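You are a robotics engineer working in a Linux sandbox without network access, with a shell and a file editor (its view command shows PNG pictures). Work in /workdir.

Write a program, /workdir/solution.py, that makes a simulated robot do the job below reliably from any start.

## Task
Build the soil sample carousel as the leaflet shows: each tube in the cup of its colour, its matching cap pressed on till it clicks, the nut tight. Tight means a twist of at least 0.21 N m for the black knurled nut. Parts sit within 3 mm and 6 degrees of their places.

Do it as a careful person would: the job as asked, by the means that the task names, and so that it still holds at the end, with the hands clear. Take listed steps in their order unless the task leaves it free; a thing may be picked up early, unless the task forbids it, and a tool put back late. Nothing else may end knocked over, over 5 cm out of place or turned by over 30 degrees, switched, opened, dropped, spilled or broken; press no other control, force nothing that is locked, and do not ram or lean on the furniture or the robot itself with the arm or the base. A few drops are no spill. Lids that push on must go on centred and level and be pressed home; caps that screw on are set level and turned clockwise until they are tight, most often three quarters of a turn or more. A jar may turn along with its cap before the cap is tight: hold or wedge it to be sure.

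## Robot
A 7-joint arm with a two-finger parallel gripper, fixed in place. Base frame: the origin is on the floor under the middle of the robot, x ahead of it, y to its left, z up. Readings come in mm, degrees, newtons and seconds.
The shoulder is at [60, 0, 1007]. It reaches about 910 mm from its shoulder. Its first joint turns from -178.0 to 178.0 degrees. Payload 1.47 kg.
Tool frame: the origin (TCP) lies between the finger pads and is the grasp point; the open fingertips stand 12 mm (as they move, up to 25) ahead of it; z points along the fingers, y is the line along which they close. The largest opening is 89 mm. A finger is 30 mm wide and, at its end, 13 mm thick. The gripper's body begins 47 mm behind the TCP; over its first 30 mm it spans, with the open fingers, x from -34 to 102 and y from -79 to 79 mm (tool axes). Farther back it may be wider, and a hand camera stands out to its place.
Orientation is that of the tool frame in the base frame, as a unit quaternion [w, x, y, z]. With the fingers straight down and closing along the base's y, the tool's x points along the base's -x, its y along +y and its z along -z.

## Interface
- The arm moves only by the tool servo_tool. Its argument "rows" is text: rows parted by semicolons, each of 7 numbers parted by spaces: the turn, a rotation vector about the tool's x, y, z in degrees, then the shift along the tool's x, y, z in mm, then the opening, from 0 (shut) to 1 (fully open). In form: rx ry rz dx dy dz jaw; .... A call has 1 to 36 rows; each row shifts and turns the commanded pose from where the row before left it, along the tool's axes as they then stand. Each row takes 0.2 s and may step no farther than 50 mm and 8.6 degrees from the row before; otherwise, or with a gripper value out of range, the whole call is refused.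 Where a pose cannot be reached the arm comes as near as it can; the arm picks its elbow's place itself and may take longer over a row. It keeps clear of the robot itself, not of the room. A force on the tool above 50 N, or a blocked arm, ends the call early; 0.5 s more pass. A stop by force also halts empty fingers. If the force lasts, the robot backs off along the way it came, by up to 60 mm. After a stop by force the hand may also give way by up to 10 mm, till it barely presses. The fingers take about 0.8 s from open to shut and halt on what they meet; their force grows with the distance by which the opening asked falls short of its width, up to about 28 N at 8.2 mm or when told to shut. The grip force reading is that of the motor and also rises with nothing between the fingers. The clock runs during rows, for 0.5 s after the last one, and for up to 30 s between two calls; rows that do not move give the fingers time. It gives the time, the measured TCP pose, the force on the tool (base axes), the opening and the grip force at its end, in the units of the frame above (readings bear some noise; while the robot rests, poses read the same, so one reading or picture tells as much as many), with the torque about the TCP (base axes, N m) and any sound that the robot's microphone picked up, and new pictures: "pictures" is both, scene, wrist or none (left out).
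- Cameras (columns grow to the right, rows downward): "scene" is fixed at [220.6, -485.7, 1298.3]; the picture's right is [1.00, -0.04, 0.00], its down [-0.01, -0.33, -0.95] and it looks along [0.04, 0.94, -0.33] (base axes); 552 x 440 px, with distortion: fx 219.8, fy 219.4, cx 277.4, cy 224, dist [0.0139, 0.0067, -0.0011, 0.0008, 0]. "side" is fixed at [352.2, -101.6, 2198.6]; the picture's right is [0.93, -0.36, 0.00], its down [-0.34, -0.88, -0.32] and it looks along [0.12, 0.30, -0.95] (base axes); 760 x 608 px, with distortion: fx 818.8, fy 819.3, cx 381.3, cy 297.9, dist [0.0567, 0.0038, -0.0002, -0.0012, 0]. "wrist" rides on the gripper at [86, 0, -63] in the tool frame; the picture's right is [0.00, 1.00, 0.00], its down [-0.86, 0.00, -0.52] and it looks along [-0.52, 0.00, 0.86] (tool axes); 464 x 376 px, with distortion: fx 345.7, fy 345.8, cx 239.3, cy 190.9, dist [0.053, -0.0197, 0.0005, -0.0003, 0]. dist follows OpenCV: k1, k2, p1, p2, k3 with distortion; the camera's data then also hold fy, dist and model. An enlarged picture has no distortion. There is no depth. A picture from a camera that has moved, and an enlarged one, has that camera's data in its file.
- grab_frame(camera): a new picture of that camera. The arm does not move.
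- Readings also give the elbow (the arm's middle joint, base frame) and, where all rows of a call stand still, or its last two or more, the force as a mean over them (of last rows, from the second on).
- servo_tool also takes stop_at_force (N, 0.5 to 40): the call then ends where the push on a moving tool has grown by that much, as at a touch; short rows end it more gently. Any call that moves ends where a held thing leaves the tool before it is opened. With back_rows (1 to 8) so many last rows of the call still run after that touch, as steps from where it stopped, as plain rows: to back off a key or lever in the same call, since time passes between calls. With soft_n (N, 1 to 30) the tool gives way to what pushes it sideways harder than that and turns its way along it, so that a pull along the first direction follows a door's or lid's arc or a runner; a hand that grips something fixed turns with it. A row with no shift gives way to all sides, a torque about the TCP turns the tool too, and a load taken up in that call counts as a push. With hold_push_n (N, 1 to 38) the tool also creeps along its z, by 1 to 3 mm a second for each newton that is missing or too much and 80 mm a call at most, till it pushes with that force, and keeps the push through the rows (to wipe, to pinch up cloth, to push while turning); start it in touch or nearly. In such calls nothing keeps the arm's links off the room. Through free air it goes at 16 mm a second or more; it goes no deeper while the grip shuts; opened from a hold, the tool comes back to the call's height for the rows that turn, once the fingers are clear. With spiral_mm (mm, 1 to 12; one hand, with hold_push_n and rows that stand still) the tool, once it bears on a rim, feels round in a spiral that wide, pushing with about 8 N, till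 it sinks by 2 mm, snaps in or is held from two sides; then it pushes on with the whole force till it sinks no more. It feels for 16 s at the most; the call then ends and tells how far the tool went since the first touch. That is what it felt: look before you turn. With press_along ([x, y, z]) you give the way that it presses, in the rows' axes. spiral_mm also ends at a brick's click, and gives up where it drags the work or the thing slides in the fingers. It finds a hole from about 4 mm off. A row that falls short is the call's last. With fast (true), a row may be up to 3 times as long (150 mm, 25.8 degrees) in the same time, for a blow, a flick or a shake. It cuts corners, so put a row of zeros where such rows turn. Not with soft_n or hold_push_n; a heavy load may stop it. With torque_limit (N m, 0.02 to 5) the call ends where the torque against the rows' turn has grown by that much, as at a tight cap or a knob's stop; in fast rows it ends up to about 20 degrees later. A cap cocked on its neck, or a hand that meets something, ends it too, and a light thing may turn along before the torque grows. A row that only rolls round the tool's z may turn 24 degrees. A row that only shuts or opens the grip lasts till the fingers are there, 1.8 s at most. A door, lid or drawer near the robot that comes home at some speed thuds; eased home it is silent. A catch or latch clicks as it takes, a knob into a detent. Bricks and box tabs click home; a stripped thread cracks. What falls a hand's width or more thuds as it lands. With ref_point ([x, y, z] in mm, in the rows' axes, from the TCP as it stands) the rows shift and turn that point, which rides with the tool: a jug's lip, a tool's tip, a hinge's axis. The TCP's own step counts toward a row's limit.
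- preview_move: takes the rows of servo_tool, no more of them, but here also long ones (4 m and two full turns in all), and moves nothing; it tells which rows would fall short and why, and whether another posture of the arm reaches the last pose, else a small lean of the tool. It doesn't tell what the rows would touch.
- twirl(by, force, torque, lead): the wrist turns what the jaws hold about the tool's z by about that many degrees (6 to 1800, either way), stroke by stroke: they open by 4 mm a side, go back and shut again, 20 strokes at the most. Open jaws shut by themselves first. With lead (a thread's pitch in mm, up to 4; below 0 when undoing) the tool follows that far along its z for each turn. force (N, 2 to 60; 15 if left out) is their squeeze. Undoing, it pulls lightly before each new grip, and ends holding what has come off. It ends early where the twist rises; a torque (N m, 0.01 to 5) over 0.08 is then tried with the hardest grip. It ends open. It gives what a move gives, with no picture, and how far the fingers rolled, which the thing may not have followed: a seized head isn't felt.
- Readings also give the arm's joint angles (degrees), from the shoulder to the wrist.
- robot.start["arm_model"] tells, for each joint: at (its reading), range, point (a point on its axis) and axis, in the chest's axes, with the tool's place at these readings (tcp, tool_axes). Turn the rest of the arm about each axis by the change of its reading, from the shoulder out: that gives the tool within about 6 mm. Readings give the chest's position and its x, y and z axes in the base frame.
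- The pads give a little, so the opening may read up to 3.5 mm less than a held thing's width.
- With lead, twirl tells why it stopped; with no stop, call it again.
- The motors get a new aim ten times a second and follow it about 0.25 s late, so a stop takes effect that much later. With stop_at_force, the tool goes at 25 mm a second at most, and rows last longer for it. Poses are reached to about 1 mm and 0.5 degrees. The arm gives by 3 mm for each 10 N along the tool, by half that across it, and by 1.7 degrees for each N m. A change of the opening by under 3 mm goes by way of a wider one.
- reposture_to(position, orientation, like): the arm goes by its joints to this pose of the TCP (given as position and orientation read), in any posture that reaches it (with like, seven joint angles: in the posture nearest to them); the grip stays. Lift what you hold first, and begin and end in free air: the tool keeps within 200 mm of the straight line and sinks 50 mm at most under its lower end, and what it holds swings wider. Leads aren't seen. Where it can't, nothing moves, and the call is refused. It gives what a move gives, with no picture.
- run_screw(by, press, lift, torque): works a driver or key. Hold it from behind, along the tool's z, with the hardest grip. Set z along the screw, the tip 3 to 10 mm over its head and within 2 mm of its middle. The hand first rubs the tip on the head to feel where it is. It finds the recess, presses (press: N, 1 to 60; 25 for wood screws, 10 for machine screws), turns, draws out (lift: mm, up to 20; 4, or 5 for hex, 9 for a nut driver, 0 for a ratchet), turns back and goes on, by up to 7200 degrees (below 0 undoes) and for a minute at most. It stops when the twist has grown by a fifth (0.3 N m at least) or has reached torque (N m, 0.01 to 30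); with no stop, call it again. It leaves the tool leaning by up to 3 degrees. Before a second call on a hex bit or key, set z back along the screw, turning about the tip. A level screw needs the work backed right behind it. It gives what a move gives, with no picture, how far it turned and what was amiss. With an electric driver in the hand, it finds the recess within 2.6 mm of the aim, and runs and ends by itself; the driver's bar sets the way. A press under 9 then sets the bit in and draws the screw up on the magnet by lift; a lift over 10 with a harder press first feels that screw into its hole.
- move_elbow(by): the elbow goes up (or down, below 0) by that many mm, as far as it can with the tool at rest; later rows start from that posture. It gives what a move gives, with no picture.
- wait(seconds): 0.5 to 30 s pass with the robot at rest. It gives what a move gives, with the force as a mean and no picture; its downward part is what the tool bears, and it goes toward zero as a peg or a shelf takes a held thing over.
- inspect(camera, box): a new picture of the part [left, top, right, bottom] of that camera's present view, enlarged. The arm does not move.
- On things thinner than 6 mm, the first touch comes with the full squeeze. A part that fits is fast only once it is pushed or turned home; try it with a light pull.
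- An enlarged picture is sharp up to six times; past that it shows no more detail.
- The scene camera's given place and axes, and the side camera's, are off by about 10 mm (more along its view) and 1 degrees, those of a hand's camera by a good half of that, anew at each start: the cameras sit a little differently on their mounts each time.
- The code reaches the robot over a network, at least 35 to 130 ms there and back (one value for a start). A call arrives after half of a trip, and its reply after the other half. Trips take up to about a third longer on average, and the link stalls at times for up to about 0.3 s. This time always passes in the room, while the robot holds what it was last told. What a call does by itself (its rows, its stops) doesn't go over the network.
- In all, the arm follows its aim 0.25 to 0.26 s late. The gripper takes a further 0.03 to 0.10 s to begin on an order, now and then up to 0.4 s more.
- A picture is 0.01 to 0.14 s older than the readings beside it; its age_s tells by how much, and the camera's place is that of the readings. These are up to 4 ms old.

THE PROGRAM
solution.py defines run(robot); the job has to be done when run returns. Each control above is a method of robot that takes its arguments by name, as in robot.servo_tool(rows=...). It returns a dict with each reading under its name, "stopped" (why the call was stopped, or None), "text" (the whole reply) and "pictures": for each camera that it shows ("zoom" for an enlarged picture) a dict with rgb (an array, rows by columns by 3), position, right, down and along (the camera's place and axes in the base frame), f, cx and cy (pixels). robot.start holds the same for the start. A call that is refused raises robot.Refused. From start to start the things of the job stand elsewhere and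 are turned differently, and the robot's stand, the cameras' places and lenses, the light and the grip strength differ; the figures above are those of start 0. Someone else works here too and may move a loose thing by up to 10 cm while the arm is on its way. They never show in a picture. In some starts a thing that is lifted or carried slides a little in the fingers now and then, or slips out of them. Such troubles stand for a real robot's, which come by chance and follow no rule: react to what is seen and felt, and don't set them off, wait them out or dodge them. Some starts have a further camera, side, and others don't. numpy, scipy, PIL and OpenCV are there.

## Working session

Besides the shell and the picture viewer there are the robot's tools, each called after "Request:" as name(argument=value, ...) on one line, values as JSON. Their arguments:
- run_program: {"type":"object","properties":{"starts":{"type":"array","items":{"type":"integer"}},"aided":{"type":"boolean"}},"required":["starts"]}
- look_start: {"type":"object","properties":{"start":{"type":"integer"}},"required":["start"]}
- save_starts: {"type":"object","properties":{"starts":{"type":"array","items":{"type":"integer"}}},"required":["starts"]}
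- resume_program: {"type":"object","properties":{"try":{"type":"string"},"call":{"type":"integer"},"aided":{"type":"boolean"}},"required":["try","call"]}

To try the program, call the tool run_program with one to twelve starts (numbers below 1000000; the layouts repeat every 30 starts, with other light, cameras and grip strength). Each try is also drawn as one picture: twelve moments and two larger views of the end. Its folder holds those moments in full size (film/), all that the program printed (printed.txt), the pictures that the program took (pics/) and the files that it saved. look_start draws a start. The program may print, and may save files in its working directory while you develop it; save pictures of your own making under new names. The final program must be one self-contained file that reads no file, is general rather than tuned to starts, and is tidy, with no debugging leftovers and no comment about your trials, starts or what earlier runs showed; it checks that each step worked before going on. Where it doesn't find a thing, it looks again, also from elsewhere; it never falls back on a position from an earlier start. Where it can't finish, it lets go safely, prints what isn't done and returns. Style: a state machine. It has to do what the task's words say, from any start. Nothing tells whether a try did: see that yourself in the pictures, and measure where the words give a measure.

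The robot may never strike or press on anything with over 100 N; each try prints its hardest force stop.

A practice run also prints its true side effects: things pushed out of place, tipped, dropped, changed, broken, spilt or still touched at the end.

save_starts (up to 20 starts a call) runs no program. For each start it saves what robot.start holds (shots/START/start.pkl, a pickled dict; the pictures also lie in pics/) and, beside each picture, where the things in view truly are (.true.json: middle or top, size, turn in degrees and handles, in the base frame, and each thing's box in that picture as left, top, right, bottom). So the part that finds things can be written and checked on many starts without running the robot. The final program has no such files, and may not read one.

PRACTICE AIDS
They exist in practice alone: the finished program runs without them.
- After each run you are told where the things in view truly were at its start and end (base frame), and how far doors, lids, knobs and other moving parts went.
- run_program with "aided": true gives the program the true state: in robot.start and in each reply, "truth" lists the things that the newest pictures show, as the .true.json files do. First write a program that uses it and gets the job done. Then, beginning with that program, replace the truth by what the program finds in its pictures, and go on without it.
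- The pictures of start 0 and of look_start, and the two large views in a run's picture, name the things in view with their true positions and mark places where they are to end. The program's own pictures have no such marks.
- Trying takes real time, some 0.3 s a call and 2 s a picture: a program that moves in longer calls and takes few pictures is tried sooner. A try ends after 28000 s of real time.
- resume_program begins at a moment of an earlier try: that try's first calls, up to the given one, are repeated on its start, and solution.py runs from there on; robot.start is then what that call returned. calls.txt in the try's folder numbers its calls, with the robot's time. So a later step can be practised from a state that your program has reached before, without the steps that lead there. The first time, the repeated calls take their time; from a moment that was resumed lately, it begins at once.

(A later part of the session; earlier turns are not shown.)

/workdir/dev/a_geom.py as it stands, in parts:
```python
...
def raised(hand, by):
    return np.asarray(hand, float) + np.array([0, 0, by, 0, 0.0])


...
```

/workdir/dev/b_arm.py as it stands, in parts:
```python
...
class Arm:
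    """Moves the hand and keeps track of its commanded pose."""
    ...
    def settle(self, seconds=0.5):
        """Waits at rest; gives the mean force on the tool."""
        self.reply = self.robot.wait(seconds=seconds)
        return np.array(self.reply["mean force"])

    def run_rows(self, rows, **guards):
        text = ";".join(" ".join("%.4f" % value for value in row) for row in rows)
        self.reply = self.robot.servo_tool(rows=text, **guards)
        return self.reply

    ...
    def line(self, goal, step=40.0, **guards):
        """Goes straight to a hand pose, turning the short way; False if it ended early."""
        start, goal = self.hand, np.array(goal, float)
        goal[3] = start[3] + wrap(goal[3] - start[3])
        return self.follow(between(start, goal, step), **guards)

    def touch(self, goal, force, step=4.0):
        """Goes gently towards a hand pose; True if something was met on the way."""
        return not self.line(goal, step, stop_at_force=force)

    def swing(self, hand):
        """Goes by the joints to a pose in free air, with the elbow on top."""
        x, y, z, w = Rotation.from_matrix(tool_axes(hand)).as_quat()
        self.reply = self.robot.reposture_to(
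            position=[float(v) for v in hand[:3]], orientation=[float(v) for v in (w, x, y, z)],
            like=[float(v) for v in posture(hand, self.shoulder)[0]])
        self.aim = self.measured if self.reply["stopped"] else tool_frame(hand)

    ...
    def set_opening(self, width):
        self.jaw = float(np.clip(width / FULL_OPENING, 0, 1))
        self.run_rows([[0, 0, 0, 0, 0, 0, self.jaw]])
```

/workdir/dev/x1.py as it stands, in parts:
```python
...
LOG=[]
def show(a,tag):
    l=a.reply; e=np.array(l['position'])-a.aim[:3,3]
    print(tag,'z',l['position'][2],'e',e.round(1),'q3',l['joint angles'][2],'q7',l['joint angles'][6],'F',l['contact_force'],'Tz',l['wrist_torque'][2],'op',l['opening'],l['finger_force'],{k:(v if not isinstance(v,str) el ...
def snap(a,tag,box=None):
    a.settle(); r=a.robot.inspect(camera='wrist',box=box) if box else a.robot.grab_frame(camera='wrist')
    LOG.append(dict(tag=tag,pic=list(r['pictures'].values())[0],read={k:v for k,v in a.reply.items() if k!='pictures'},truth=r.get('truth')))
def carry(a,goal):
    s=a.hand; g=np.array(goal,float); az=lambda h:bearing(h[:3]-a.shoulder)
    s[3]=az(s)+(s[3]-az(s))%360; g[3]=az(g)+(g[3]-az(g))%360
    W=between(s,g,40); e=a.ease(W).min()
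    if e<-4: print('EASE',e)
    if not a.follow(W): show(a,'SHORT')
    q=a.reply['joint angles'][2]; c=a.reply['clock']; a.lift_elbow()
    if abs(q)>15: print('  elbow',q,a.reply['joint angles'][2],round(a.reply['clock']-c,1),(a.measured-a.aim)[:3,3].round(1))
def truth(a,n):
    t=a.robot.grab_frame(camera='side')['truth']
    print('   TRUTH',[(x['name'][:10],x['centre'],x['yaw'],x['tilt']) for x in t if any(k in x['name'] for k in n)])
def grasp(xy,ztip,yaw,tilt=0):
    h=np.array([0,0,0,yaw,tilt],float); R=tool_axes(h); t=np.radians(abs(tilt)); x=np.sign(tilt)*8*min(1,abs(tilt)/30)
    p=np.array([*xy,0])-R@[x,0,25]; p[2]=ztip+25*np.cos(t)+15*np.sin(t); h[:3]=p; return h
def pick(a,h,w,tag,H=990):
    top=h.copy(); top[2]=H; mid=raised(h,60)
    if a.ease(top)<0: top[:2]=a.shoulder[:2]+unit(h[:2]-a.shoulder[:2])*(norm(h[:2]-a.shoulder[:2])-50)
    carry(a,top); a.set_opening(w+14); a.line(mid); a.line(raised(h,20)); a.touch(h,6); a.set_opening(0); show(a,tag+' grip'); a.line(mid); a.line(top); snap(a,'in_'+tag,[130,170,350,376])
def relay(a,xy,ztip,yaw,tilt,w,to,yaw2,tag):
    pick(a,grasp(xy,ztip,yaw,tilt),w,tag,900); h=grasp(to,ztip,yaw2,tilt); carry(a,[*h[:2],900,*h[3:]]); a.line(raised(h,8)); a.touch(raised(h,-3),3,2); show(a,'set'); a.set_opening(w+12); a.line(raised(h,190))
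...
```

```bash
cd /workdir && cat dev/a_geom.py dev/b_arm.py
```

```text
"""Builds the soil sample carousel: a state machine over sight, planning and guarded moves.

Lengths are in mm, angles in degrees, forces in N, all in the base frame unless said otherwise.
A hand pose is (x, y, z, heading, tilt): the fingers close along a level line, the hand camera
looks towards the heading, and a positive tilt points the fingers towards the heading too.
"""
from dataclasses import dataclass, field

import cv2
import numpy as np
from scipy.ndimage import gaussian_filter1d
from scipy.spatial.transform import Rotation

UP = np.array([0.0, 0.0, 1.0])


class Trouble(Exception):
    """A step did not work out; it may be tried again."""


class GiveUp(Exception):
    """The job cannot be finished."""


# ---------------------------------------------------------------------------------------------
# Geometry
# ---------------------------------------------------------------------------------------------

def norm(v):
    return np.linalg.norm(v, axis=-1)


def unit(v):
    return v / np.maximum(norm(v), 1e-9)[..., None]


def dot(a, b):
    return (a * b).sum(-1)


def wrap(angle):
    return (angle + 180.0) % 360.0 - 180.0


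def bearing(v):
    return np.degrees(np.arctan2(v[..., 1], v[..., 0]))


def towards(angle):
    """The level unit vector of a bearing."""
    a = np.radians(angle)
    return np.stack([np.cos(a), np.sin(a), np.zeros_like(a)], -1)


def turn(vector):
    return Rotation.from_rotvec(vector, degrees=True).as_matrix()


def frame(position=(0, 0, 0), rotation=np.eye(3)):
    """A 4 x 4 pose."""
    pose = np.eye(4)
    pose[:3, :3], pose[:3, 3] = rotation, position
    return pose


def upright(position, yaw=0.0):
    return frame(position, turn(UP * yaw))


def apply(pose, points):
    return points @ pose[:3, :3].T + pose[:3, 3]


def yaw_of(pose):
    return float(bearing(pose[:3, 0]))


def lean_of(pose):
    """The angle between a part's axis and the vertical."""
    return float(np.degrees(np.arccos(np.clip(pose[2, 2], -1, 1))))


def tool_axes(hand):
    """Rotation matrices of hand poses."""
    hand = np.asarray(hand, float)
    ahead, tilt = towards(hand[..., 3]), np.radians(hand[..., 4])[..., None]
    x = -ahead * np.cos(tilt) - UP * np.sin(tilt)
    z = ahead * np.sin(tilt) - UP * np.cos(tilt)
    return np.stack([x, np.cross(z, x), z], -1)


def tool_frame(hand):
    return frame(hand[:3], tool_axes(hand))


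def hand_of(pose):
    """The hand pose nearest to a tool frame."""
    heading = bearing(pose[:3, 1]) - 90.0
    tilt = np.degrees(np.arctan2(pose[:3, 2] @ towards(heading), -pose[2, 2]))
    return np.array([*pose[:3, 3], heading, tilt])


def raised(hand, by):
    return np.asarray(hand, float) + np.array([0, 0, by, 0, 0.0])


def between(start, goal, step, angle=7.5):
    """Hand poses along the straight way, the start left out."""
    change = goal - start
    count = int(max(norm(change[:3]) / step, norm(change[3:]) / angle)) + 1
    return start + change * np.linspace(0, 1, count + 1)[1:, None]


# ---------------------------------------------------------------------------------------------
# The arm
# ---------------------------------------------------------------------------------------------

FULL_OPENING = 89.0
UPPER_ARM = (293.0, 52.5)       # along the link, and across it
FOREARM = (342.5, 77.5)
WRIST = (247.0, 76.0)


def fingertip(opening):
    """How far the fingertips stand ahead of the TCP."""
    return float(np.interp(opening, [0, 26, 45, 65, 89], [24.4, 25.2, 23.6, 20.1, 12.0]))


def posture(hands, shoulder):
    """Joint angles with the elbow on top, the reach to spare, the wrist and the forearm's axis."""
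    hands = np.asarray(hands, float)
    axes = tool_axes(hands)
    z = axes[..., 2]
    knuckle = hands[..., :3] - WRIST[0] * z - shoulder
    upper, fore = np.hypot(*UPPER_ARM), np.hypot(*FOREARM)
    forearm = unit(knuckle * [1, 1, 0])
    for _ in range(8):
        across = unit(forearm - z * dot(forearm, z)[..., None])
        wrist = knuckle - WRIST[1] * across
        span = np.clip(norm(wrist), 60.0, upper + fore - 1e-6)
        slope = np.arctan2(norm(wrist[..., :2]), wrist[..., 2])
        lower = (slope + np.arccos((fore ** 2 + span ** 2 - upper ** 2) / (2 * fore * span))
                 + np.arctan2(FOREARM[1], FOREARM[0]))
        forearm = towards(bearing(wrist)) * np.sin(lower)[..., None] + UP * np.cos(lower)[..., None]
    higher = (slope - np.arccos((upper ** 2 + span ** 2 - fore ** 2) / (2 * upper * span))
              - np.arctan2(UPPER_ARM[1], UPPER_ARM[0]))

    def twist(a, b, axis):
        return np.arctan2(dot(np.cross(a, b), axis), dot(a, b))

    joints = np.stack([np.radians(bearing(wrist)), higher, 0 * higher, lower - higher,
                       twist(towards(bearing(wrist) + 90), np.cross(forearm, z), forearm),
                       np.arccos(np.clip(dot(forearm, z), -1, 1)),
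                       twist(across, axes[..., 0], z)], -1)
    return np.degrees(joints), upper + fore - norm(wrist), wrist + shoulder, forearm


class Arm:
    """Moves the hand and keeps track of its commanded pose."""

    def __init__(self, robot):
        self.robot = robot
        self.reply = robot.start
        self.shoulder = (np.array(robot.start["chest position"])
                         + np.array(robot.start["arm_model"]["point"][1]))
        self.aim = self.measured
        self.jaw = min(self.reply["opening"] / FULL_OPENING, 1.0)

    @property
    def measured(self):
        w, x, y, z = self.reply["orientation"]
        return frame(self.reply["position"], Rotation.from_quat([x, y, z, w]).as_matrix())

    @property
    def hand(self):
        return hand_of(self.aim)

    @property
    def opening(self):
        return self.reply["opening"]

    def ease(self, hands):
        """How well hand poses lie within reach and joint ranges; below zero they do not."""
        joints, spare, wrist, _ = posture(hands, self.shoulder)
        return np.minimum.reduce([spare - 5, 158 - abs(joints[..., 6]), 140 - abs(joints[..., 4]),
                                  joints[..., 5] - 18, 155 - joints[..., 3],
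                                  norm((wrist - self.shoulder)[..., :2]) - 170])

    def settle(self, seconds=0.5):
        """Waits at rest; gives the mean force on the tool."""
        self.reply = self.robot.wait(seconds=seconds)
        return np.array(self.reply["mean force"])

    def run_rows(self, rows, **guards):
        text = ";".join(" ".join("%.4f" % value for value in row) for row in rows)
        self.reply = self.robot.servo_tool(rows=text, **guards)
        return self.reply

    def follow(self, hands, **guards):
        """Goes through closely spaced hand poses; False if the move ended early."""
        for first in range(0, len(hands), 36):
            rows, start = [], self.aim
            for hand in hands[first:first + 36]:
                goal = tool_frame(hand)
                step = np.linalg.inv(self.aim) @ goal
                rows.append([*Rotation.from_matrix(step[:3, :3]).as_rotvec(degrees=True),
                             *step[:3, 3], self.jaw])
                self.aim = goal
            reply = self.run_rows(rows, **guards)
            if reply["stopped"] or "out of reach" in reply["text"]:
                self.resume_from(start)
                return False
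        return True

    def resume_from(self, start):
        """After an early end the command lies on the way from start, as far as the tool got."""
        here, way = self.measured, unit(self.aim[:3, 3] - start[:3, 3])
        on_way = start[:3, 3] + way * dot(here[:3, 3] - start[:3, 3], way)
        kept = norm(on_way - here[:3, 3]) < 2 and np.allclose(start[:3, :3], self.aim[:3, :3], atol=2e-3)
        self.aim = frame(on_way, self.aim[:3, :3]) if kept else here

    def line(self, goal, step=40.0, **guards):
        """Goes straight to a hand pose, turning the short way; False if it ended early."""
        start, goal = self.hand, np.array(goal, float)
        goal[3] = start[3] + wrap(goal[3] - start[3])
        return self.follow(between(start, goal, step), **guards)

    def touch(self, goal, force, step=4.0):
        """Goes gently towards a hand pose; True if something was met on the way."""
        return not self.line(goal, step, stop_at_force=force)

    def swing(self, hand):
        """Goes by the joints to a pose in free air, with the elbow on top."""
        x, y, z, w = Rotation.from_matrix(tool_axes(hand)).as_quat()
        self.reply = self.robot.reposture_to(
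            position=[float(v) for v in hand[:3]], orientation=[float(v) for v in (w, x, y, z)],
            like=[float(v) for v in posture(hand, self.shoulder)[0]])
        self.aim = self.measured if self.reply["stopped"] else tool_frame(hand)

    def lift_elbow(self):
        """Undoes the sideways drift of the elbow."""
        if abs(self.reply["joint angles"][2]) > 25:
            self.swing(self.hand)

    def set_opening(self, width):
        self.jaw = float(np.clip(width / FULL_OPENING, 0, 1))
        self.run_rows([[0, 0, 0, 0, 0, 0, self.jaw]])
```

```bash
cd /workdir && cat dev/x1.py; cat dev/meas.py; cat dev/meas2.py; cat dev/sheet.py; cat solution.py | tail -120
```

```text
import pickle
LOG=[]
def show(a,tag):
    l=a.reply; e=np.array(l['position'])-a.aim[:3,3]
    print(tag,'z',l['position'][2],'e',e.round(1),'q3',l['joint angles'][2],'q7',l['joint angles'][6],'F',l['contact_force'],'Tz',l['wrist_torque'][2],'op',l['opening'],l['finger_force'],{k:(v if not isinstance(v,str) else v[:110]) for k,v in l.items() if v and k not in('clock','position','orientation','contact_force','wrist_torque','opening','finger_force','joint angles','text','pictures','truth','elbow','chest position','chest axes',"joints allow a turn about the tool's z of",'mean force') and not k.startswith('stopped ')} or '')
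def snap(a,tag,box=None):
    a.settle(); r=a.robot.inspect(camera='wrist',box=box) if box else a.robot.grab_frame(camera='wrist')
    LOG.append(dict(tag=tag,pic=list(r['pictures'].values())[0],read={k:v for k,v in a.reply.items() if k!='pictures'},truth=r.get('truth')))
def carry(a,goal):
    s=a.hand; g=np.array(goal,float); az=lambda h:bearing(h[:3]-a.shoulder)
    s[3]=az(s)+(s[3]-az(s))%360; g[3]=az(g)+(g[3]-az(g))%360
    W=between(s,g,40); e=a.ease(W).min()
    if e<-4: print('EASE',e)
    if not a.follow(W): show(a,'SHORT')
    q=a.reply['joint angles'][2]; c=a.reply['clock']; a.lift_elbow()
    if abs(q)>15: print('  elbow',q,a.reply['joint angles'][2],round(a.reply['clock']-c,1),(a.measured-a.aim)[:3,3].round(1))
def truth(a,n):
    t=a.robot.grab_frame(camera='side')['truth']
    print('   TRUTH',[(x['name'][:10],x['centre'],x['yaw'],x['tilt']) for x in t if any(k in x['name'] for k in n)])
def grasp(xy,ztip,yaw,tilt=0):
    h=np.array([0,0,0,yaw,tilt],float); R=tool_axes(h); t=np.radians(abs(tilt)); x=np.sign(tilt)*8*min(1,abs(tilt)/30)
    p=np.array([*xy,0])-R@[x,0,25]; p[2]=ztip+25*np.cos(t)+15*np.sin(t); h[:3]=p; return h
def pick(a,h,w,tag,H=990):
    top=h.copy(); top[2]=H; mid=raised(h,60)
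    if a.ease(top)<0: top[:2]=a.shoulder[:2]+unit(h[:2]-a.shoulder[:2])*(norm(h[:2]-a.shoulder[:2])-50)
    carry(a,top); a.set_opening(w+14); a.line(mid); a.line(raised(h,20)); a.touch(h,6); a.set_opening(0); show(a,tag+' grip'); a.line(mid); a.line(top); snap(a,'in_'+tag,[130,170,350,376])
def relay(a,xy,ztip,yaw,tilt,w,to,yaw2,tag):
    pick(a,grasp(xy,ztip,yaw,tilt),w,tag,900); h=grasp(to,ztip,yaw2,tilt); carry(a,[*h[:2],900,*h[3:]]); a.line(raised(h,8)); a.touch(raised(h,-3),3,2); show(a,'set'); a.set_opening(w+12); a.line(raised(h,190))
B=np.array([501.8,402.6]); by=-44.4
cols=dict(yellow=-18,green=54,blue=126,purple=198,red=270)
def seat(c): return B+46*towards(by+cols[c])[:2]
def syaw(a,c): return max((by+cols[c],by+cols[c]+180),key=lambda y:a.ease([*seat(c),950,y,0]))
import sys; sys.path.insert(0,'/workdir/dev')
from mini import *
from sheet import sheet
import cv2
from scipy.optimize import least_squares
from scipy.ndimage import gaussian_filter1d
A0=np.array([[0,1,0],[-.856,0,-.517],[-.517,0,.856]]); C0=np.array([86,0,-63.])
def campose(l,mode,m):
    pic=l['pic']
    if mode=='given': A=np.array([pic['right'],pic['down'],pic['along']]); c=pic['position']
    else:
        R,p=(l['R'],l['p']) if mode=='cmd' else (Rq(l['read']['orientation']),np.array(l['read']['position']))
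        A=A0@R.T; c=p+R@C0
    return Rot.from_rotvec(m[3:6],degrees=True).as_matrix()@A, c+A.T@m[:3]
def proj(l,cam,X):
    v=(X-cam[1])@cam[0].T; pic=l['pic']; return v[...,:2]/v[...,2:]*pic['f']+[pic['cx'],pic['cy']]
def circ(c,r,z,n=60):
    a=np.arange(n)*2*np.pi/n; return np.c_[c[0]+r*np.cos(a),c[1]+r*np.sin(a),np.full(n,z)], np.c_[-np.sin(a),np.cos(a),0*a]
def occl(X,eye,solids):
    d=eye-X; hid=np.zeros(len(X),bool)
    for cx,cy,ri,ro,z0,z1 in solids:
        t=np.sort(np.c_[(z0+.15-X[:,2])/d[:,2],(z1-.15-X[:,2])/d[:,2]],1).clip(0,1); o=X[:,:2]-[cx,cy]
        tm=np.clip(-(o*d[:,:2]).sum(1)/(d[:,:2]**2).sum(1),t[:,0],t[:,1]); r=lambda t:np.linalg.norm(o+t[:,None]*d[:,:2],axis=1)
        hid|=(t[:,1]>t[:,0])&(r(tm)<ro-.15)&(np.maximum(r(t[:,0]),r(t[:,1]))>ri+.15)
    return hid
def search(l,uv,n,rng):
    im=np.sqrt(l['pic']['rgb'].astype(np.float32)); s=np.arange(-rng-3,rng+3.01,.5); t=np.c_[-n[:,1],n[:,0]]; pr=0
    for k in (-1,0,1):
        P=(uv[:,None]+s[None,:,None]*n[:,None]+k*t[:,None]).astype(np.float32); pr=pr+cv2.remap(im,P[...,0],P[...,1],cv2.INTER_LINEAR,borderMode=cv2.BORDER_REPLICATE)/3
    g=np.linalg.norm(gaussian_filter1d(pr,1.5,axis=1,order=1),axis=2)*2
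    w=g*np.exp(-.5*(s/rng)**2)*(abs(s)<=rng); pk=np.zeros_like(w,bool); pk[:,1:-1]=(g[:,1:-1]>=g[:,2:])&(g[:,1:-1]>=g[:,:-2]); i=(w*pk).argmax(1).clip(1,len(s)-2); k=np.arange(len(i))
    a,b,c=g[k,i-1],g[k,i],g[k,i+1]; off=s[i]+.25*(a-c)/np.minimum(a-2*b+c,-1e-9)
    H,W=im.shape[:2]; ok=(b>.12)&(abs(off)<rng)&(uv[:,0]>2)&(uv[:,0]<W-3)&(uv[:,1]>2)&(uv[:,1]<H-3)
    return off,ok
def fit(Ls,model,x,free,mode,rngs,mount=None,verbose=True):
    names=list(x); x=dict(x)
    def cams(x): return [campose(l,mode,np.array([x.get(k,0) for k in('tx','ty','tz','rx','ry','rz')])) for l in Ls]
    def pts(x,cam):
        return model(x,cam[1])
    for rng in rngs:
        obs=[]
        for l,cam in zip(Ls,cams(x)):
            X,T,sol=pts(x,cam); uv=proj(l,cam,X); t=unit(proj(l,cam,X+.1*T)-uv); n=np.c_[-t[:,1],t[:,0]]
            sc=l['pic']['f']/np.linalg.norm(X.mean(0)-cam[1])
            off,ok=search(l,uv,n,max(1.5,rng*sc)); ok&=~occl(X,cam[1],sol); obs.append((uv+off[:,None]*n,n,ok,sc))
        def res(v,split=False):
            y=dict(x); y.update(zip(free,v)); o=[(((proj(l,cam,pts(y,cam)[0])-e)*n).sum(1)/sc)[ok] for l,cam,(e,n,ok,sc) in zip(Ls,cams(y),obs)]
            return o if split else np.concatenate(o)
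        r=least_squares(res,[x[k] for k in free],loss='cauchy',f_scale=max(.08,rng/4),max_nfev=15); x.update(zip(free,r.x))
    if verbose: print(mode,'med',np.median(abs(r.fun)).round(3),[float(np.median(abs(o)).round(2)) for o in res(r.x,True)],{k:round(float(x[k]),2) for k in free})
    return x
def draw(Ls,model,x,mode,S=2):
    out=[]
    for l in Ls:
        cam=campose(l,mode,np.array([x.get(k,0) for k in('tx','ty','tz','rx','ry','rz')])); X,T,sol=model(x,cam[1]); im=cv2.resize(l['pic']['rgb'],None,fx=S,fy=S,interpolation=cv2.INTER_CUBIC)
        for u in (proj(l,cam,X)[~occl(X,cam[1],sol)]+.5)*S-.5: cv2.circle(im,(int(round(u[0])),int(round(u[1]))),1,(0,255,255),-1)
        out.append(im)
    return out
def cat(E): return np.vstack([e[0] for e in E]),np.vstack([e[1] for e in E])
def cup(x,eye):
    c=np.array([x['x'],x['y']]); z=x['z']; E=[circ(c,x['R'],z+x['t'],90),circ(c,x['hr'],z+44,40)]; sol=[(*c,0,x['hr'],z,z+44),(*c,0,x['R'],z,z+x['t'])]
    for k in range(5):
        a=np.radians(x['yaw']+36+72*k); o=c+x['P']*np.array([np.cos(a),np.sin(a)])
        E+=[circ(o,x['ro'],z+x['h'],36),circ(o,x['ro'],z+x['t'],36),circ(o,x['ri'],z+x['t'],36),circ(o,x['ri'],z+x['h']-x['ch'],36)]; sol.append((*o,x['ri'],x['ro'],z+x['t'],z+x['h']-x['ch'])); sol.append((*o,x['ri']+1.2,x['ro'],z+x['t'],z+x['h']))
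    return *cat(E),sol
if __name__=='__main__':
    L=pickle.load(open('/workdir/runs/006_start0/log.pkl','rb')); Ls=[l for l in L if l['tag']=='platez']
    x=dict(x=386,y=595,z=740,yaw=-112,R=64,t=4,hr=12,P=46,ro=17,ri=13.5,h=10,ch=1,tx=0,ty=0,tz=0,rx=0,ry=0,rz=0)
    M=['tx','ty','tz','rx','ry','rz']
    for mode in ('given','cmd','read'):
        y=fit(Ls,cup,x,['x','y','yaw']+M[:3],mode,[10,8,6,4,3,2],verbose=False)
        y=fit(Ls,cup,y,['x','y','yaw','z']+M+['R','t','hr','P','ro','ri','h','ch'],mode,[2,1.5,1,.7,.7])
        if mode=='given': sheet(draw(Ls,cup,y,mode)[:4],2,size=(700,570)); pickle.dump(y,open('/workdir/dev/cal0.pkl','wb'))
from meas import *
L=pickle.load(open('/workdir/runs/006_start0/log.pkl','rb')); cal=pickle.load(open('/workdir/dev/cal0.pkl','rb')); M={k:cal[k] for k in ['tx','ty','tz','rx','ry','rz']}
D=[]
for l in L:
    if l['tag'].startswith('hand'): continue
    pic=l['pic']; A=np.array([pic['right'],pic['down'],pic['along']]); R=Rq(l['read']['orientation'])
    D.append([*(R.T@(pic['position']-l['read']['position'])),*Rot.from_matrix(A0.T@A@R).as_rotvec(degrees=True),*(l['R'].T@(pic['position']-l['p'])),*Rot.from_matrix(A0.T@A@l['R']).as_rotvec(degrees=True)])
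def grey(x,eye):
    c=np.array([x['x'],x['y']]); z=x['z']; E=[circ(c,x['R'],z+x['t'],90),circ(c,x['R'],z,90),circ(c,x['hr'],z+42,40)]; sol=[(*c,0,x['hr'],z,z+42),(*c,60.5,x['R'],z,z+x['t'])]
    for k in range(5):
        a=np.radians(x['yaw']-18+72*k); o=c+x['P']*np.array([np.cos(a),np.sin(a)])
        E+=[circ(o,x['ri'],z+x['t'],36),circ(o,x['ri'],z,36)]; sol.append((*o,x['ri'],19,z,z+x['t']))
    return *cat(E),sol
Ls=[l for l in L if l['tag']=='grey']
# metric ortho views
def ortho(l,c,z,half,yaw=0,S=8):
    cam=campose(l,'given',np.array(list(M.values()))); g=np.arange(-half*S,half*S+1)/S; a=np.radians(yaw); ex=np.array([np.cos(a),np.sin(a),0]); ey=np.array([-np.sin(a),np.cos(a),0])
    X=np.array([*c,z])+g[None,:,None]*ex-g[:,None,None]*ey; uv=proj(l,cam,X).astype(np.float32); return cv2.remap(l['pic']['rgb'],uv[...,0],uv[...,1],cv2.INTER_CUBIC)
def elev(l,c,z0,z1,half,S=8):
    cam=campose(l,'given',np.array(list(M.values()))); d=unit((cam[1]-[*c,0])*[1,1,0]); ex=np.array([-d[1],d[0],0])
    X=np.array([*c,0])+(np.arange(-half*S,half*S+1)/S)[None,:,None]*ex+np.arange(z1,z0,-1/S)[:,None,None]*[0,0,1]; uv=proj(l,cam,X).astype(np.float32); return cv2.remap(l['pic']['rgb'],uv[...,0],uv[...,1],cv2.INTER_CUBIC)
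g=lambda t:[l for l in L if l['tag']==t]
def seg(a,b,n):
    a=np.array(a,float);b=np.array(b,float); return a+(b-a)*((np.arange(n)+.5)/n)[:,None], np.tile(unit(b-a),(n,1))
def sil(c,r,z0,z1,eye,n):
    d=eye[:2]-c; a=np.arctan2(d[1],d[0]); b=np.arccos(min(1,r/np.linalg.norm(d))); return [seg([*(c+r*np.array([np.cos(t),np.sin(t)])),z0],[*(c+r*np.array([np.cos(t),np.sin(t)])),z1],n) for t in (a+b,a-b)]
def base(x,eye):
    c=np.array([x['x'],x['y']]); a=np.radians(x['yaw']); Rz=np.array([[np.cos(a),-np.sin(a)],[np.sin(a),np.cos(a)]]); W=lambda u,v,z:[*(c+Rz@[u,v]),z]
    E=[circ(c,x['br'],x['bz'],50),circ(c,x['tr'],x['tz_'],20)]+sil(c,x['sr'],x['bz']+5,x['sz']-3,eye,30)+sil(c,x['ur'],x['sz']+2,x['tz_']-2,eye,10)
    m=x['m']
    for s,t in ((1,0),(0,1),(-1,0),(0,-1)):
        E.append(seg(W(s*m-t*22,t*m+s*22,x['mz']),W(s*m+t*22,t*m-s*22,x['mz']),14))
        E.append(seg(W(s*x['H']-t*68,t*x['H']+s*68,746),W(s*x['H']+t*68,t*x['H']-s*68,746),24))
    for s in (1,-1): E.append(seg(W(9,s*x['w'],x['bz']),W(17,s*x['w'],x['bz']),6))
    return *cat(E),[(*c,0,6,x['bz'],x['sz']),(*c,0,27,746,x['mz'])]
if __name__=='__main__':
    def tri(obs):
        Ms=0;b=0
        for l,uv in obs:
            cam=campose(l,'given',np.array(list(M.values()))); pic=l['pic']; uv=np.array(uv)*pic['rgb'].shape[0]/330; d=unit(cam[0].T@[(uv[0]-pic['cx'])/pic['f'],(uv[1]-pic['cy'])/pic['f'],1]); Pm=np.eye(3)-np.outer(d,d); Ms=Ms+Pm; b=b+Pm@cam[1]
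        return np.linalg.solve(Ms,b).round(1)
    T=g('tip'); Mo=g('motor')
    tip=tri([(T[0],(202,177)),(T[1],(201,278)),(T[2],(203,280)),(T[5],(190,280))]); print('tip',tip)
    print('boss',tri([(Mo[0],(200,171)),(Mo[1],(200,170)),(Mo[2],(203,172)),(Mo[5],(192,172))]))
    print('shoulder',tri([(T[0],(200,174)),(T[1],(199,200)),(T[2],(203,203)),(T[5],(191,202))]))
    pickle.dump(tip,open('/workdir/dev/tip.pkl','wb'))
import pickle,numpy as np,cv2,sys
def sheet(ims,cols,out='/workdir/pics/t.png',size=(464,376),labels=None):
    o=[]
    for i,im in enumerate(ims):
        s=min(size[0]/im.shape[1],size[1]/im.shape[0]); im=cv2.resize(im,None,fx=s,fy=s,interpolation=cv2.INTER_AREA if s<1 else cv2.INTER_CUBIC)
        c=np.zeros((size[1],size[0],3),np.uint8); im=im[:size[1],:size[0]]; c[:im.shape[0],:im.shape[1]]=im
        if labels: cv2.putText(c,str(labels[i]),(3,13),0,.45,(255,255,0),1)
        o.append(c)
    while len(o)%cols: o.append(np.zeros_like(o[0]))
    cv2.imwrite(out,np.vstack([np.hstack(o[i:i+cols]) for i in range(0,len(o),cols)])[...,::-1])

    def ease(self, hands):
        """How well hand poses lie within reach and joint ranges; below zero they do not."""
        joints, spare, wrist, _ = posture(hands, self.shoulder)
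        return np.minimum.reduce([spare - 5, 158 - abs(joints[..., 6]), 140 - abs(joints[..., 4]),
                                  joints[..., 5] - 18, 155 - joints[..., 3],
                                  norm((wrist - self.shoulder)[..., :2]) - 170])

    def settle(self, seconds=0.5):
        """Waits at rest; gives the mean force on the tool."""
        self.reply = self.robot.wait(seconds=seconds)
        return np.array(self.reply["mean force"])

    def run_rows(self, rows, **guards):
        text = ";".join(" ".join("%.4f" % value for value in row) for row in rows)
        self.reply = self.robot.servo_tool(rows=text, **guards)
        return self.reply

    def follow(self, hands, **guards):
        """Goes through closely spaced hand poses; False if the move ended early."""
        for first in range(0, len(hands), 36):
            rows, start = [], self.aim
            for hand in hands[first:first + 36]:
                goal = tool_frame(hand)
                step = np.linalg.inv(self.aim) @ goal
                rows.append([*Rotation.from_matrix(step[:3, :3]).as_rotvec(degrees=True),
                             *step[:3, 3], self.jaw])
                self.aim = goal
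            reply = self.run_rows(rows, **guards)
            if reply["stopped"] or "out of reach" in reply["text"]:
                self.resume_from(start)
                return False
        return True

    def resume_from(self, start):
        """After an early end the command lies on the way from start, as far as the tool got."""
        here, way = self.measured, unit(self.aim[:3, 3] - start[:3, 3])
        on_way = start[:3, 3] + way * dot(here[:3, 3] - start[:3, 3], way)
        kept = norm(on_way - here[:3, 3]) < 2 and np.allclose(start[:3, :3], self.aim[:3, :3], atol=2e-3)
        self.aim = frame(on_way, self.aim[:3, :3]) if kept else here

    def line(self, goal, step=40.0, **guards):
        """Goes straight to a hand pose, turning the short way; False if it ended early."""
        start, goal = self.hand, np.array(goal, float)
        goal[3] = start[3] + wrap(goal[3] - start[3])
        return self.follow(between(start, goal, step), **guards)

    def touch(self, goal, force, step=4.0):
        """Goes gently towards a hand pose; True if something was met on the way."""
        return not self.line(goal, step, stop_at_force=force)

    def swing(self, hand):
        """Goes by the joints to a pose in free air, with the elbow on top."""
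        x, y, z, w = Rotation.from_matrix(tool_axes(hand)).as_quat()
        self.reply = self.robot.reposture_to(
            position=[float(v) for v in hand[:3]], orientation=[float(v) for v in (w, x, y, z)],
            like=[float(v) for v in posture(hand, self.shoulder)[0]])
        self.aim = self.measured if self.reply["stopped"] else tool_frame(hand)

    def lift_elbow(self):
        """Undoes the sideways drift of the elbow."""
        if abs(self.reply["joint angles"][2]) > 25:
            self.swing(self.hand)

    def set_opening(self, width):
        self.jaw = float(np.clip(width / FULL_OPENING, 0, 1))
        self.run_rows([[0, 0, 0, 0, 0, 0, self.jaw]])

import pickle
LOG=[]
def show(a,tag):
    l=a.reply; e=np.array(l['position'])-a.aim[:3,3]
    print(tag,'z',l['position'][2],'e',e.round(1),'q3',l['joint angles'][2],'q7',l['joint angles'][6],'F',l['contact_force'],'Tz',l['wrist_torque'][2],'op',l['opening'],l['finger_force'],{k:(v if not isinstance(v,str) else v[:110]) for k,v in l.items() if v and k not in('clock','position','orientation','contact_force','wrist_torque','opening','finger_force','joint angles','text','pictures','truth','elbow','chest position','chest axes',"joints allow a turn about the tool's z of",'mean force') and not k.startswith('stopped ')} or '')
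def snap(a,tag,box=None):
    a.settle(); r=a.robot.inspect(camera='wrist',box=box) if box else a.robot.grab_frame(camera='wrist')
    LOG.append(dict(tag=tag,pic=list(r['pictures'].values())[0],read={k:v for k,v in a.reply.items() if k!='pictures'},truth=r.get('truth')))
def carry(a,goal):
    s=a.hand; g=np.array(goal,float); az=lambda h:bearing(h[:3]-a.shoulder)
    s[3]=az(s)+(s[3]-az(s))%360; g[3]=az(g)+(g[3]-az(g))%360
    W=between(s,g,40); e=a.ease(W).min()
    if e<-4: print('EASE',e)
    if not a.follow(W): show(a,'SHORT')
    q=a.reply['joint angles'][2]; c=a.reply['clock']; a.lift_elbow()
    if abs(q)>15: print('  elbow',q,a.reply['joint angles'][2],round(a.reply['clock']-c,1),(a.measured-a.aim)[:3,3].round(1))
def truth(a,n):
    t=a.robot.grab_frame(camera='side')['truth']
    print('   TRUTH',[(x['name'][:10],x['centre'],x['yaw'],x['tilt']) for x in t if any(k in x['name'] for k in n)])
def grasp(xy,ztip,yaw,tilt=0):
    h=np.array([0,0,0,yaw,tilt],float); R=tool_axes(h); t=np.radians(abs(tilt)); x=np.sign(tilt)*8*min(1,abs(tilt)/30)
    p=np.array([*xy,0])-R@[x,0,25]; p[2]=ztip+25*np.cos(t)+15*np.sin(t); h[:3]=p; return h
def pick(a,h,w,tag,H=990):
    top=h.copy(); top[2]=H; mid=raised(h,60)
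    if a.ease(top)<0: top[:2]=a.shoulder[:2]+unit(h[:2]-a.shoulder[:2])*(norm(h[:2]-a.shoulder[:2])-50)
    carry(a,top); a.set_opening(w+14); a.line(mid); a.line(raised(h,20)); a.touch(h,6); a.set_opening(0); show(a,tag+' grip'); a.line(mid); a.line(top); snap(a,'in_'+tag,[130,170,350,376])
def relay(a,xy,ztip,yaw,tilt,w,to,yaw2,tag):
    pick(a,grasp(xy,ztip,yaw,tilt),w,tag,900); h=grasp(to,ztip,yaw2,tilt); carry(a,[*h[:2],900,*h[3:]]); a.line(raised(h,8)); a.touch(raised(h,-3),3,2); show(a,'set'); a.set_opening(w+12); a.line(raised(h,190))
B=np.array([501.8,402.6]); by=-44.4
cols=dict(yellow=-18,green=54,blue=126,purple=198,red=270)
def seat(c): return B+46*towards(by+cols[c])[:2]
def syaw(a,c): return max((by+cols[c],by+cols[c]+180),key=lambda y:a.ease([*seat(c),950,y,0]))
def run(robot):
    a=Arm(robot); a.reply=robot.wait(seconds=.5); a.aim=a.measured; a.swing(np.array([*B,1010,-140,0.]))
    relay(a,(545,559),742.5,-131,-15,32,(480,240),-150,'redcap'); truth(a,['red tube'])
    relay(a,(646,467),742.5,-141,-18,32,(600,250),-150,'yellowcap'); truth(a,['yellow tube'])
    relay(a,(853,243),746.5,-163,-33,24,(620,90),-171,'star'); truth(a,['star'])
    T={t['name']:t for t in robot.grab_frame(camera='side')['truth']}
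    for c,y,off,sp in (('green',-170,[2.5,0],4),('red',-150,[0,0],0),('yellow',-150,[0,1.5],0)):
        xy=T[c+' tube cap']['centre'][:2]
        pick(a,grasp(xy,743,y),32,c+'cap'); carry(a,[*(seat(c)+off),990,syaw(a,c),0]); a.line(raised(a.hand,-65)); snap(a,'over_cap')
        a.touch(raised(a.hand,-30),3,2); show(a,c+' touch'); c0=a.reply['clock']
        a.run_rows([[0,0,0,0,0,0,0]]*5,hold_push_n=12,**(dict(spiral_mm=sp) if sp else {})); show(a,'push %.1f'%(a.reply['clock']-c0)); print(a.reply['text'][-500:] if sp else '')
        a.aim=a.measured; print(a.settle()); show(a,'after')
        a.set_opening(40); a.line(raised(a.hand,100)); show(a,'up'); truth(a,[c]); snap(a,'capped')
    s=T['orange star keeper']; pick(a,grasp(s['centre'][:2],746.5,-220),24,'star'); carry(a,[*B,975,-220+by-s['yaw'],0]); snap(a,'over_star')
    a.touch(raised(a.hand,-65),5,3); show(a,'star on'); a.set_opening(36); a.line(raised(a.hand,70)); truth(a,['star','nut'])
    pick(a,grasp(T['black knurled nut']['centre'][:2],747,-170),32,'nut'); carry(a,[*B,975,-140,0]); snap(a,'over_nut'); snap(a,'over_nut',[130,150,350,376])
    a.touch(raised(a.hand,-40),3,2); show(a,'nut touch')
    pickle.dump(LOG,open('log.pkl','wb'))
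    for i in range(3):
        c0=a.reply['clock']; a.reply=robot.twirl(by=1800,force=15,torque=0.28,lead=1.25); print('%.1f'%(a.reply['clock']-c0), [l for l in a.reply['text'].split('\n') if not l.startswith(('chest','elbow','orient'))]); truth(a,['nut','star'])
```

```bash
cd /workdir && cat dev/a_geom.py dev/b_arm.py dev/x1.py > solution.py && cat >> solution.py <<'EOF'
def run(robot):
    a=Arm(robot); a.reply=robot.wait(seconds=.5); a.aim=a.measured; a.swing(np.array([*B,1010,-140,0.]))
    carry(a,[680,250,1000,-163,-15]); 
    relay(a,(853,243),746.5,-163,-33,24,(620,90),-171,'star'); truth(a,['star','nut'])
    T={t['name']:t for t in robot.grab_frame(camera='side')['truth']}
    a.line([600,100,1000,-171,0])
    s=T['orange star keeper']; pick(a,grasp(s['centre'][:2],746.5,-220),24,'star'); carry(a,[*B,975,-220+by-s['yaw'],0]); snap(a,'over_star'); snap(a,'over_star',[130,150,350,376])
    h=a.hand
    a.touch(raised(h,-65),4,3); show(a,'star on')
    for k in range(2):
        if a.reply['position'][2]>920:
            c0=a.reply['clock']; a.run_rows([[0,0,0,0,0,0,0]]*3,hold_push_n=8,spiral_mm=4); show(a,'spiral %.1f'%(a.reply['clock']-c0)); print(a.reply['text'][-300:])
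    print(a.settle()); show(a,'after'); truth(a,['star'])
    a.aim=a.measured
    a.set_opening(36); show(a,'open'); a.line(raised(a.hand,70)); show(a,'up'); a.swing(a.hand); truth(a,['star','nut']); snap(a,'star_on')
    pick(a,grasp(T['black knurled nut']['centre'][:2],747,-170),32,'nut'); carry(a,[*B,975,-140,0]); snap(a,'over_nut'); snap(a,'over_nut',[130,150,350,376])
    a.touch(raised(a.hand,-45),3,2); show(a,'nut touch'); truth(a,['nut'])
    pickle.dump(LOG,open('log.pkl','wb'))
    for i in range(4):
        c0=a.reply['clock']; a.reply=robot.twirl(by=1080,force=15,torque=0.28,lead=1.25); print('%.1f'%(a.reply['clock']-c0)); show(a,'twirl'); print(a.reply['stopped']); truth(a,['nut'])
        if a.reply['stopped']: break
    print(a.reply['text'])
EOF
```

```text
(no output)
```

Request:
resume_program(try="008_start0", call=266, aided=true)

```text
start 0: the program ran to its end; ended at 606 s after 69 calls; force stops 0; side effects: none; picture: runs/010_start0/film.png
truly, at the start (base frame, mm): brass collar middle [499.0, 246.0, 744.0], turned -73.0 degrees; white cup plate middle [386.0, 595.0, 762.0], turned -112.0 degrees; grey guide plate middle [694.0, 337.0, 761.0], turned -124.0 degrees; orange star keeper middle [853.0, 243.0, 750.0], turned -142.0 degrees; red sample tube middle [403.0, 271.0, 777.0], turned -142.0 degrees; yellow sample tube middle [520.0, 358.0, 783.0], turned 5.0 degrees; green sample tube middle [248.0, 646.0, 777.0], turned -167.0 degrees; blue sample tube middle [213.0, 610.0, 777.0], turned -71.0 degrees; purple sample tube middle [385.0, 344.0, 777.0], turned 92.0 degrees; red tube cap middle [545.0, 559.0, 747.0], turned -15.0 degrees; yellow tube cap middle [646.0, 467.0, 747.0], turned -116.0 degrees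; green tube cap middle [708.0, 33.0, 747.0], turned -120.0 degrees; blue tube cap middle [615.0, 235.0, 747.0], turned 176.0 degrees; purple tube cap middle [563.0, 299.0, 747.0], turned -3.0 degrees; black knurled nut middle [555.0, 139.0, 750.0], turned 157.0 degrees
truly, at the end (base frame, mm): white cup plate middle [502.0, 403.0, 823.0], turned -46.0 degrees; grey guide plate middle [502.0, 403.0, 866.0], turned -46.0 degrees; orange star keeper middle [499.0, 400.0, 897.0], turned -44.0 degrees; red sample tube middle [469.0, 371.0, 842.0], turned -129.0 degrees; yellow sample tube middle [522.0, 361.0, 842.0], turned 58.0 degrees; green sample tube middle [548.0, 409.0, 842.0], turned 156.0 degrees; blue sample tube middle [511.0, 448.0, 842.0], turned -35.0 degrees; purple sample tube middle [462.0, 425.0, 842.0], turned 26.0 degrees; yellow tube cap middle [646.0, 467.0, 747.0], turned -116.0 degrees; green tube cap middle [708.0, 33.0, 747.0], turned -120.0 degrees; blue tube cap middle [511.0, 448.0, 879.0], turned -134.0 degrees; purple tube cap middle [462.0, 425.0, 879.0], turned -103.0 degrees; black knurled nut middle [502.0, 403.0, 917.0], turned 159.0 degrees; carousel leaflet middle [771.0, 589.0, 873.0], turned -38.0 degrees
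pped in row 3: it sank and bears again, or is held from two sides; the commanded pose is now the measured o', 'the tool went since the first touch': [-1.5, -2.0, -18.5]}
e tool's z of: [210.0, -180.0]
the tool went since the first touch: [-1.5, -2.0, -18.5]
chest position: [0.1, -0.1, 1007.1]
chest axes: [[1.0, 0.0, 0.0], [0.0, 1.0, 0.0], [0.0, 0.0, 1.0]]
stopped in row 3: it sank and bears again, or is held from two sides; the commanded pose is now the measured one
[ 0.27 -0.5   0.28]
after z 919.8 e [ -1.1  -2.2 -35.1] q3 4.5 q7 -22.1 F [0.8, -1.1, 0.2] Tz 0.0 op 23.7 27.7 
   TRUTH [('orange sta', [499.0, 400.0, 898.0], -44.0, 0)]
open z 919.8 e [0. 0. 0.] q3 4.5 q7 -22.1 F [-0.2, 0.5, -0.3] Tz -0.01 op 35.4 0.1 
up z 990.3 e [-0.7  0.3  0.5] q3 5.0 q7 -22.2 F [-0.8, -0.1, -0.2] Tz -0.01 op 35.4 0.1 
   TRUTH [('orange sta', [499.0, 400.0, 897.0], -44.0, 0), ('black knur', [550.0, 139.0, 750.0], 157.0, 0)]
nut grip z 771.8 e [-0.2  1.  -0.2] q3 -11.2 q7 0.3 F [-0.3, 0.3, 0.3] Tz 0.01 op 31.8 28.0 
nut touch z 946.6 e [0.2 0.1 0. ] q3 -0.4 q7 2.3 F [0.0, 0.3, 0.3] Tz 0.05 op 31.8 28.1 {'stopped': 'stopped in row 16: the force on the tool changed by as much as was asked; the commanded pose now lies on the r'}
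   TRUTH [('black knur', [502.0, 403.0, 925.0], -173.0, 0)]
63.2
twirl z 943.8 e [ 0.4  0.4 -2.8] q3 -11.1 q7 159.8 F [0.6, -0.3, -0.6] Tz 0.02 op 48.0 0.2 {'fingers rolled': 1060.0, 'strokes': 7}
None
   TRUTH [('black knur', [502.0, 403.0, 921.0], -155.0, 0)]
60.9
twirl z 942.2 e [ 0.4  0.8 -4.4] q3 -8.7 q7 160.9 F [-0.5, 0.2, -0.6] Tz 0.01 op 48.0 0.0 {'fingers rolled': 900.0, 'strokes': 6}
None
   TRUTH [('black knur', [502.0, 403.0, 918.0], 25.0, 0)]
34.5
twirl z 941.2 e [ 0.2  0.1 -5.4] q3 18.6 q7 -8.4 F [-0.4, -0.6, -1.6] Tz -0.02 op 48.0 0.0 {'stopped': 'the twist at the wrist rose to the torque asked for', 'fingers rolled': 208.0, 'strokes': 4}
the twist at the wrist rose to the torque asked for
   TRUTH [('black knur', [502.0, 403.0, 917.0], 159.0, 0)]
clock: 605.5
position: [502.0, 402.7, 941.2]
orientation: [0.0, 0.882, 0.472, 0.0]
contact_force: [-0.4, -0.6, -1.6]
mean force: [-0.13, 0.06, -0.17]
wrist_torque: [-0.01, 0.01, -0.02]
opening: 48.0
finger_force: 0.0
joint angles: [27.8, 27.1, 18.6, 86.3, -9.0, 68.0, -8.4]
elbow: [209.6, 98.2, 1243.3]
chest position: [0.1, -0.1, 1007.1]
chest axes: [[1.0, 0.0, 0.0], [0.0, 1.0, 0.0], [0.0, 0.0, 1.0]]
fingers rolled: 208.0
strokes: 4
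stopped: the twist at the wrist rose to the torque asked for
```

```bash
cd /workdir && head -c 3500 runs/010_start0/printed.txt; echo; tail -30 runs/010_start0/calls.txt | cut -c1-200; ls runs/010_start0 runs/010_start0/pics
```

```text
star grip z 775.9 e [0.2 0.2 0.3] q3 -3.5 q7 -2.4 F [-0.2, 0.4, 0.0] Tz -0.01 op 23.5 28.0 
EASE -13.014790083413928
set z 775.8 e [ 0.2 -0.8  0. ] q3 4.8 q7 -10.9 F [-0.1, -0.5, -1.2] Tz -0.02 op 23.5 28.1 {'stopped': 'stopped in row 6: the force on the tool changed by as much as was asked; the commanded pose now lies on the ro'}
   TRUTH [('orange sta', [620.0, 93.0, 750.0], -150.0, 0), ('black knur', [550.0, 139.0, 750.0], 157.0, 0)]
  elbow -19.0 -19.0 0.0 [ 0.1 -0.2  0.2]
star grip z 772.3 e [ 0.4 -0.1  0.8] q3 -14.6 q7 41.3 F [0.2, -0.4, -0.3] Tz -0.04 op 23.7 27.4 
star on z 954.9 e [ 0.4 -0.1  0. ] q3 4.2 q7 -22.0 F [-0.3, -0.3, -0.1] Tz 0.01 op 23.7 27.8 {'stopped': 'stopped in row 9: the force on the tool changed by as much as was asked; the commanded pose now lies on the ro'}
spiral 7.1 z 919.8 e [ -1.2  -2.2 -35.1] q3 4.5 q7 -22.1 F [1.3, 0.1, 0.1] Tz -0.01 op 23.7 28.6 {'stopped': 'stopped in row 3: it sank and bears again, or is held from two sides; the commanded pose is now the measured o', 'the tool went since the first touch': [-1.5, -2.0, -18.5]}
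e tool's z of: [210.0, -180.0]
the tool went since the first touch: [-1.5, -2.0, -18.5]
chest position: [0.1, -0.1, 1007.1]
chest axes: [[1.0, 0.0, 0.0], [0.0, 1.0, 0.0], [0.0, 0.0, 1.0]]
stopped in row 3: it sank and bears again, or is held from two sides; the commanded pose is now the measured one
[ 0.27 -0.5   0.28]
after z 919.8 e [ -1.1  -2.2 -35.1] q3 4.5 q7 -22.1 F [0.8, -1.1, 0.2] Tz 0.0 op 23.7 27.7 
   TRUTH [('orange sta', [499.0, 400.0, 898.0], -44.0, 0)]
open z 919.8 e [0. 0. 0.] q3 4.5 q7 -22.1 F [-0.2, 0.5, -0.3] Tz -0.01 op 35.4 0.1 
up z 990.3 e [-0.7  0.3  0.5] q3 5.0 q7 -22.2 F [-0.8, -0.1, -0.2] Tz -0.01 op 35.4 0.1 
   TRUTH [('orange sta', [499.0, 400.0, 897.0], -44.0, 0), ('black knur', [550.0, 139.0, 750.0], 157.0, 0)]
nut grip z 771.8 e [-0.2  1.  -0.2] q3 -11.2 q7 0.3 F [-0.3, 0.3, 0.3] Tz 0.01 op 31.8 28.0 
nut touch z 946.6 e [0.2 0.1 0. ] q3 -0.4 q7 2.3 F [0.0, 0.3, 0.3] Tz 0.05 op 31.8 28.1 {'stopped': 'stopped in row 16: the force on the tool changed by as much as was asked; the commanded pose now lies on the r'}
   TRUTH [('black knur', [502.0, 403.0, 925.0], -173.0, 0)]
63.2
twirl z 943.8 e [ 0.4  0.4 -2.8] q3 -11.1 q7 159.8 F [0.6, -0.3, -0.6] Tz 0.02 op 48.0 0.2 {'fingers rolled': 1060.0, 'strokes': 7}
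None
   TRUTH [('black knur', [502.0, 403.0, 921.0], -155.0, 0)]
60.9
twirl z 942.2 e [ 0.4  0.8 -4.4] q3 -8.7 q7 160.9 F [-0.5, 0.2, -0.6] Tz 0.01 op 48.0 0.0 {'fingers rolled': 900.0, 'strokes': 6}
None
   TRUTH [('black knur', [502.0, 403.0, 918.0], 25.0, 0)]
34.5
twirl z 941.2 e [ 0.2  0.1 -5.4] q3 18.6 q7 -8.4 F [-0.4, -0.6, -1.6] Tz -0.02 op 48.0 0.0 {'stopped': 'the twist at the wrist rose to the torque asked for', 'fingers rolled': 208.0, 'strokes': 4}
the twist at the wrist rose to the torque asked for
   TRUTH [('black knur', [502.0, 403.0, 917.0], 159.0, 0)]
clock: 605.5
position: [502.0, 402.7, 941.2]
orientation: [0.0, 0.882, 0.472, 0.0]
contact_force: [-0.4, -0.6, -1.6]
mean force: [-0.13, 0.06, -0.17]
wrist_torque: [-0.01, 0.01, -0.02]
opening: 48.0
finger_force: 0.0
joint angles: [27.8, 27.1, 18.6, 86.3, -9.0, 68.0, -8.4]
elbow: [209.6, 98.2, 1243.3]
chest position: [0.1, -0.1, 1007.1]
chest axes: [[1.0, 0.0, 0.0], [0.0, 1.0, 0.0], [0.0, 0.0, 1.0]]
fingers rolled: 208.0
strokes: 4
stopped: the twist at the wrist rose to the torque asked for

306 421.0 s grab_frame
307 422.0 s servo_tool
308 423.2 s servo_tool
309 424.1 s reposture_to
310 424.2 s grab_frame
311 425.3 s wait
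312 425.5 s grab_frame
313 427.7 s servo_tool
314 428.7 s servo_tool
315 430.1 s servo_tool
316 431.3 s servo_tool
317 433.1 s servo_tool
318 434.5 s servo_tool
319 435.7 s servo_tool
320 437.1 s servo_tool
321 438.2 s wait
322 438.3 s inspect
323 440.7 s servo_tool
324 441.8 s wait
325 441.9 s grab_frame
326 443.1 s wait
327 443.2 s inspect
328 446.9 s servo_tool
329 447.1 s grab_frame
330 510.1 s twirl
331 510.2 s grab_frame
332 571.0 s twirl
333 571.1 s grab_frame
334 605.5 s twirl
335 605.6 s grab_frame
runs/010_start0:
calls.txt
film
film.png
log.pkl
pics
printed.txt
solution.py

runs/010_start0/pics:
307_wrist.json
307_wrist.png
320_zoom.json
320_zoom.png
327_side.json
327_side.png
328_side.json
328_side.png
340_zoom.json
340_zoom.png
343_wrist.json
343_wrist.png
345_zoom.json
345_zoom.png
349_side.json
349_side.png
354_side.json
354_side.png
356_wrist.json
356_wrist.png
366_zoom.json
366_zoom.png
369_wrist.json
369_wrist.png
371_zoom.json
371_zoom.png
374_side.json
374_side.png
377_side.json
377_side.png
380_side.json
380_side.png
383_side.json
383_side.png
```

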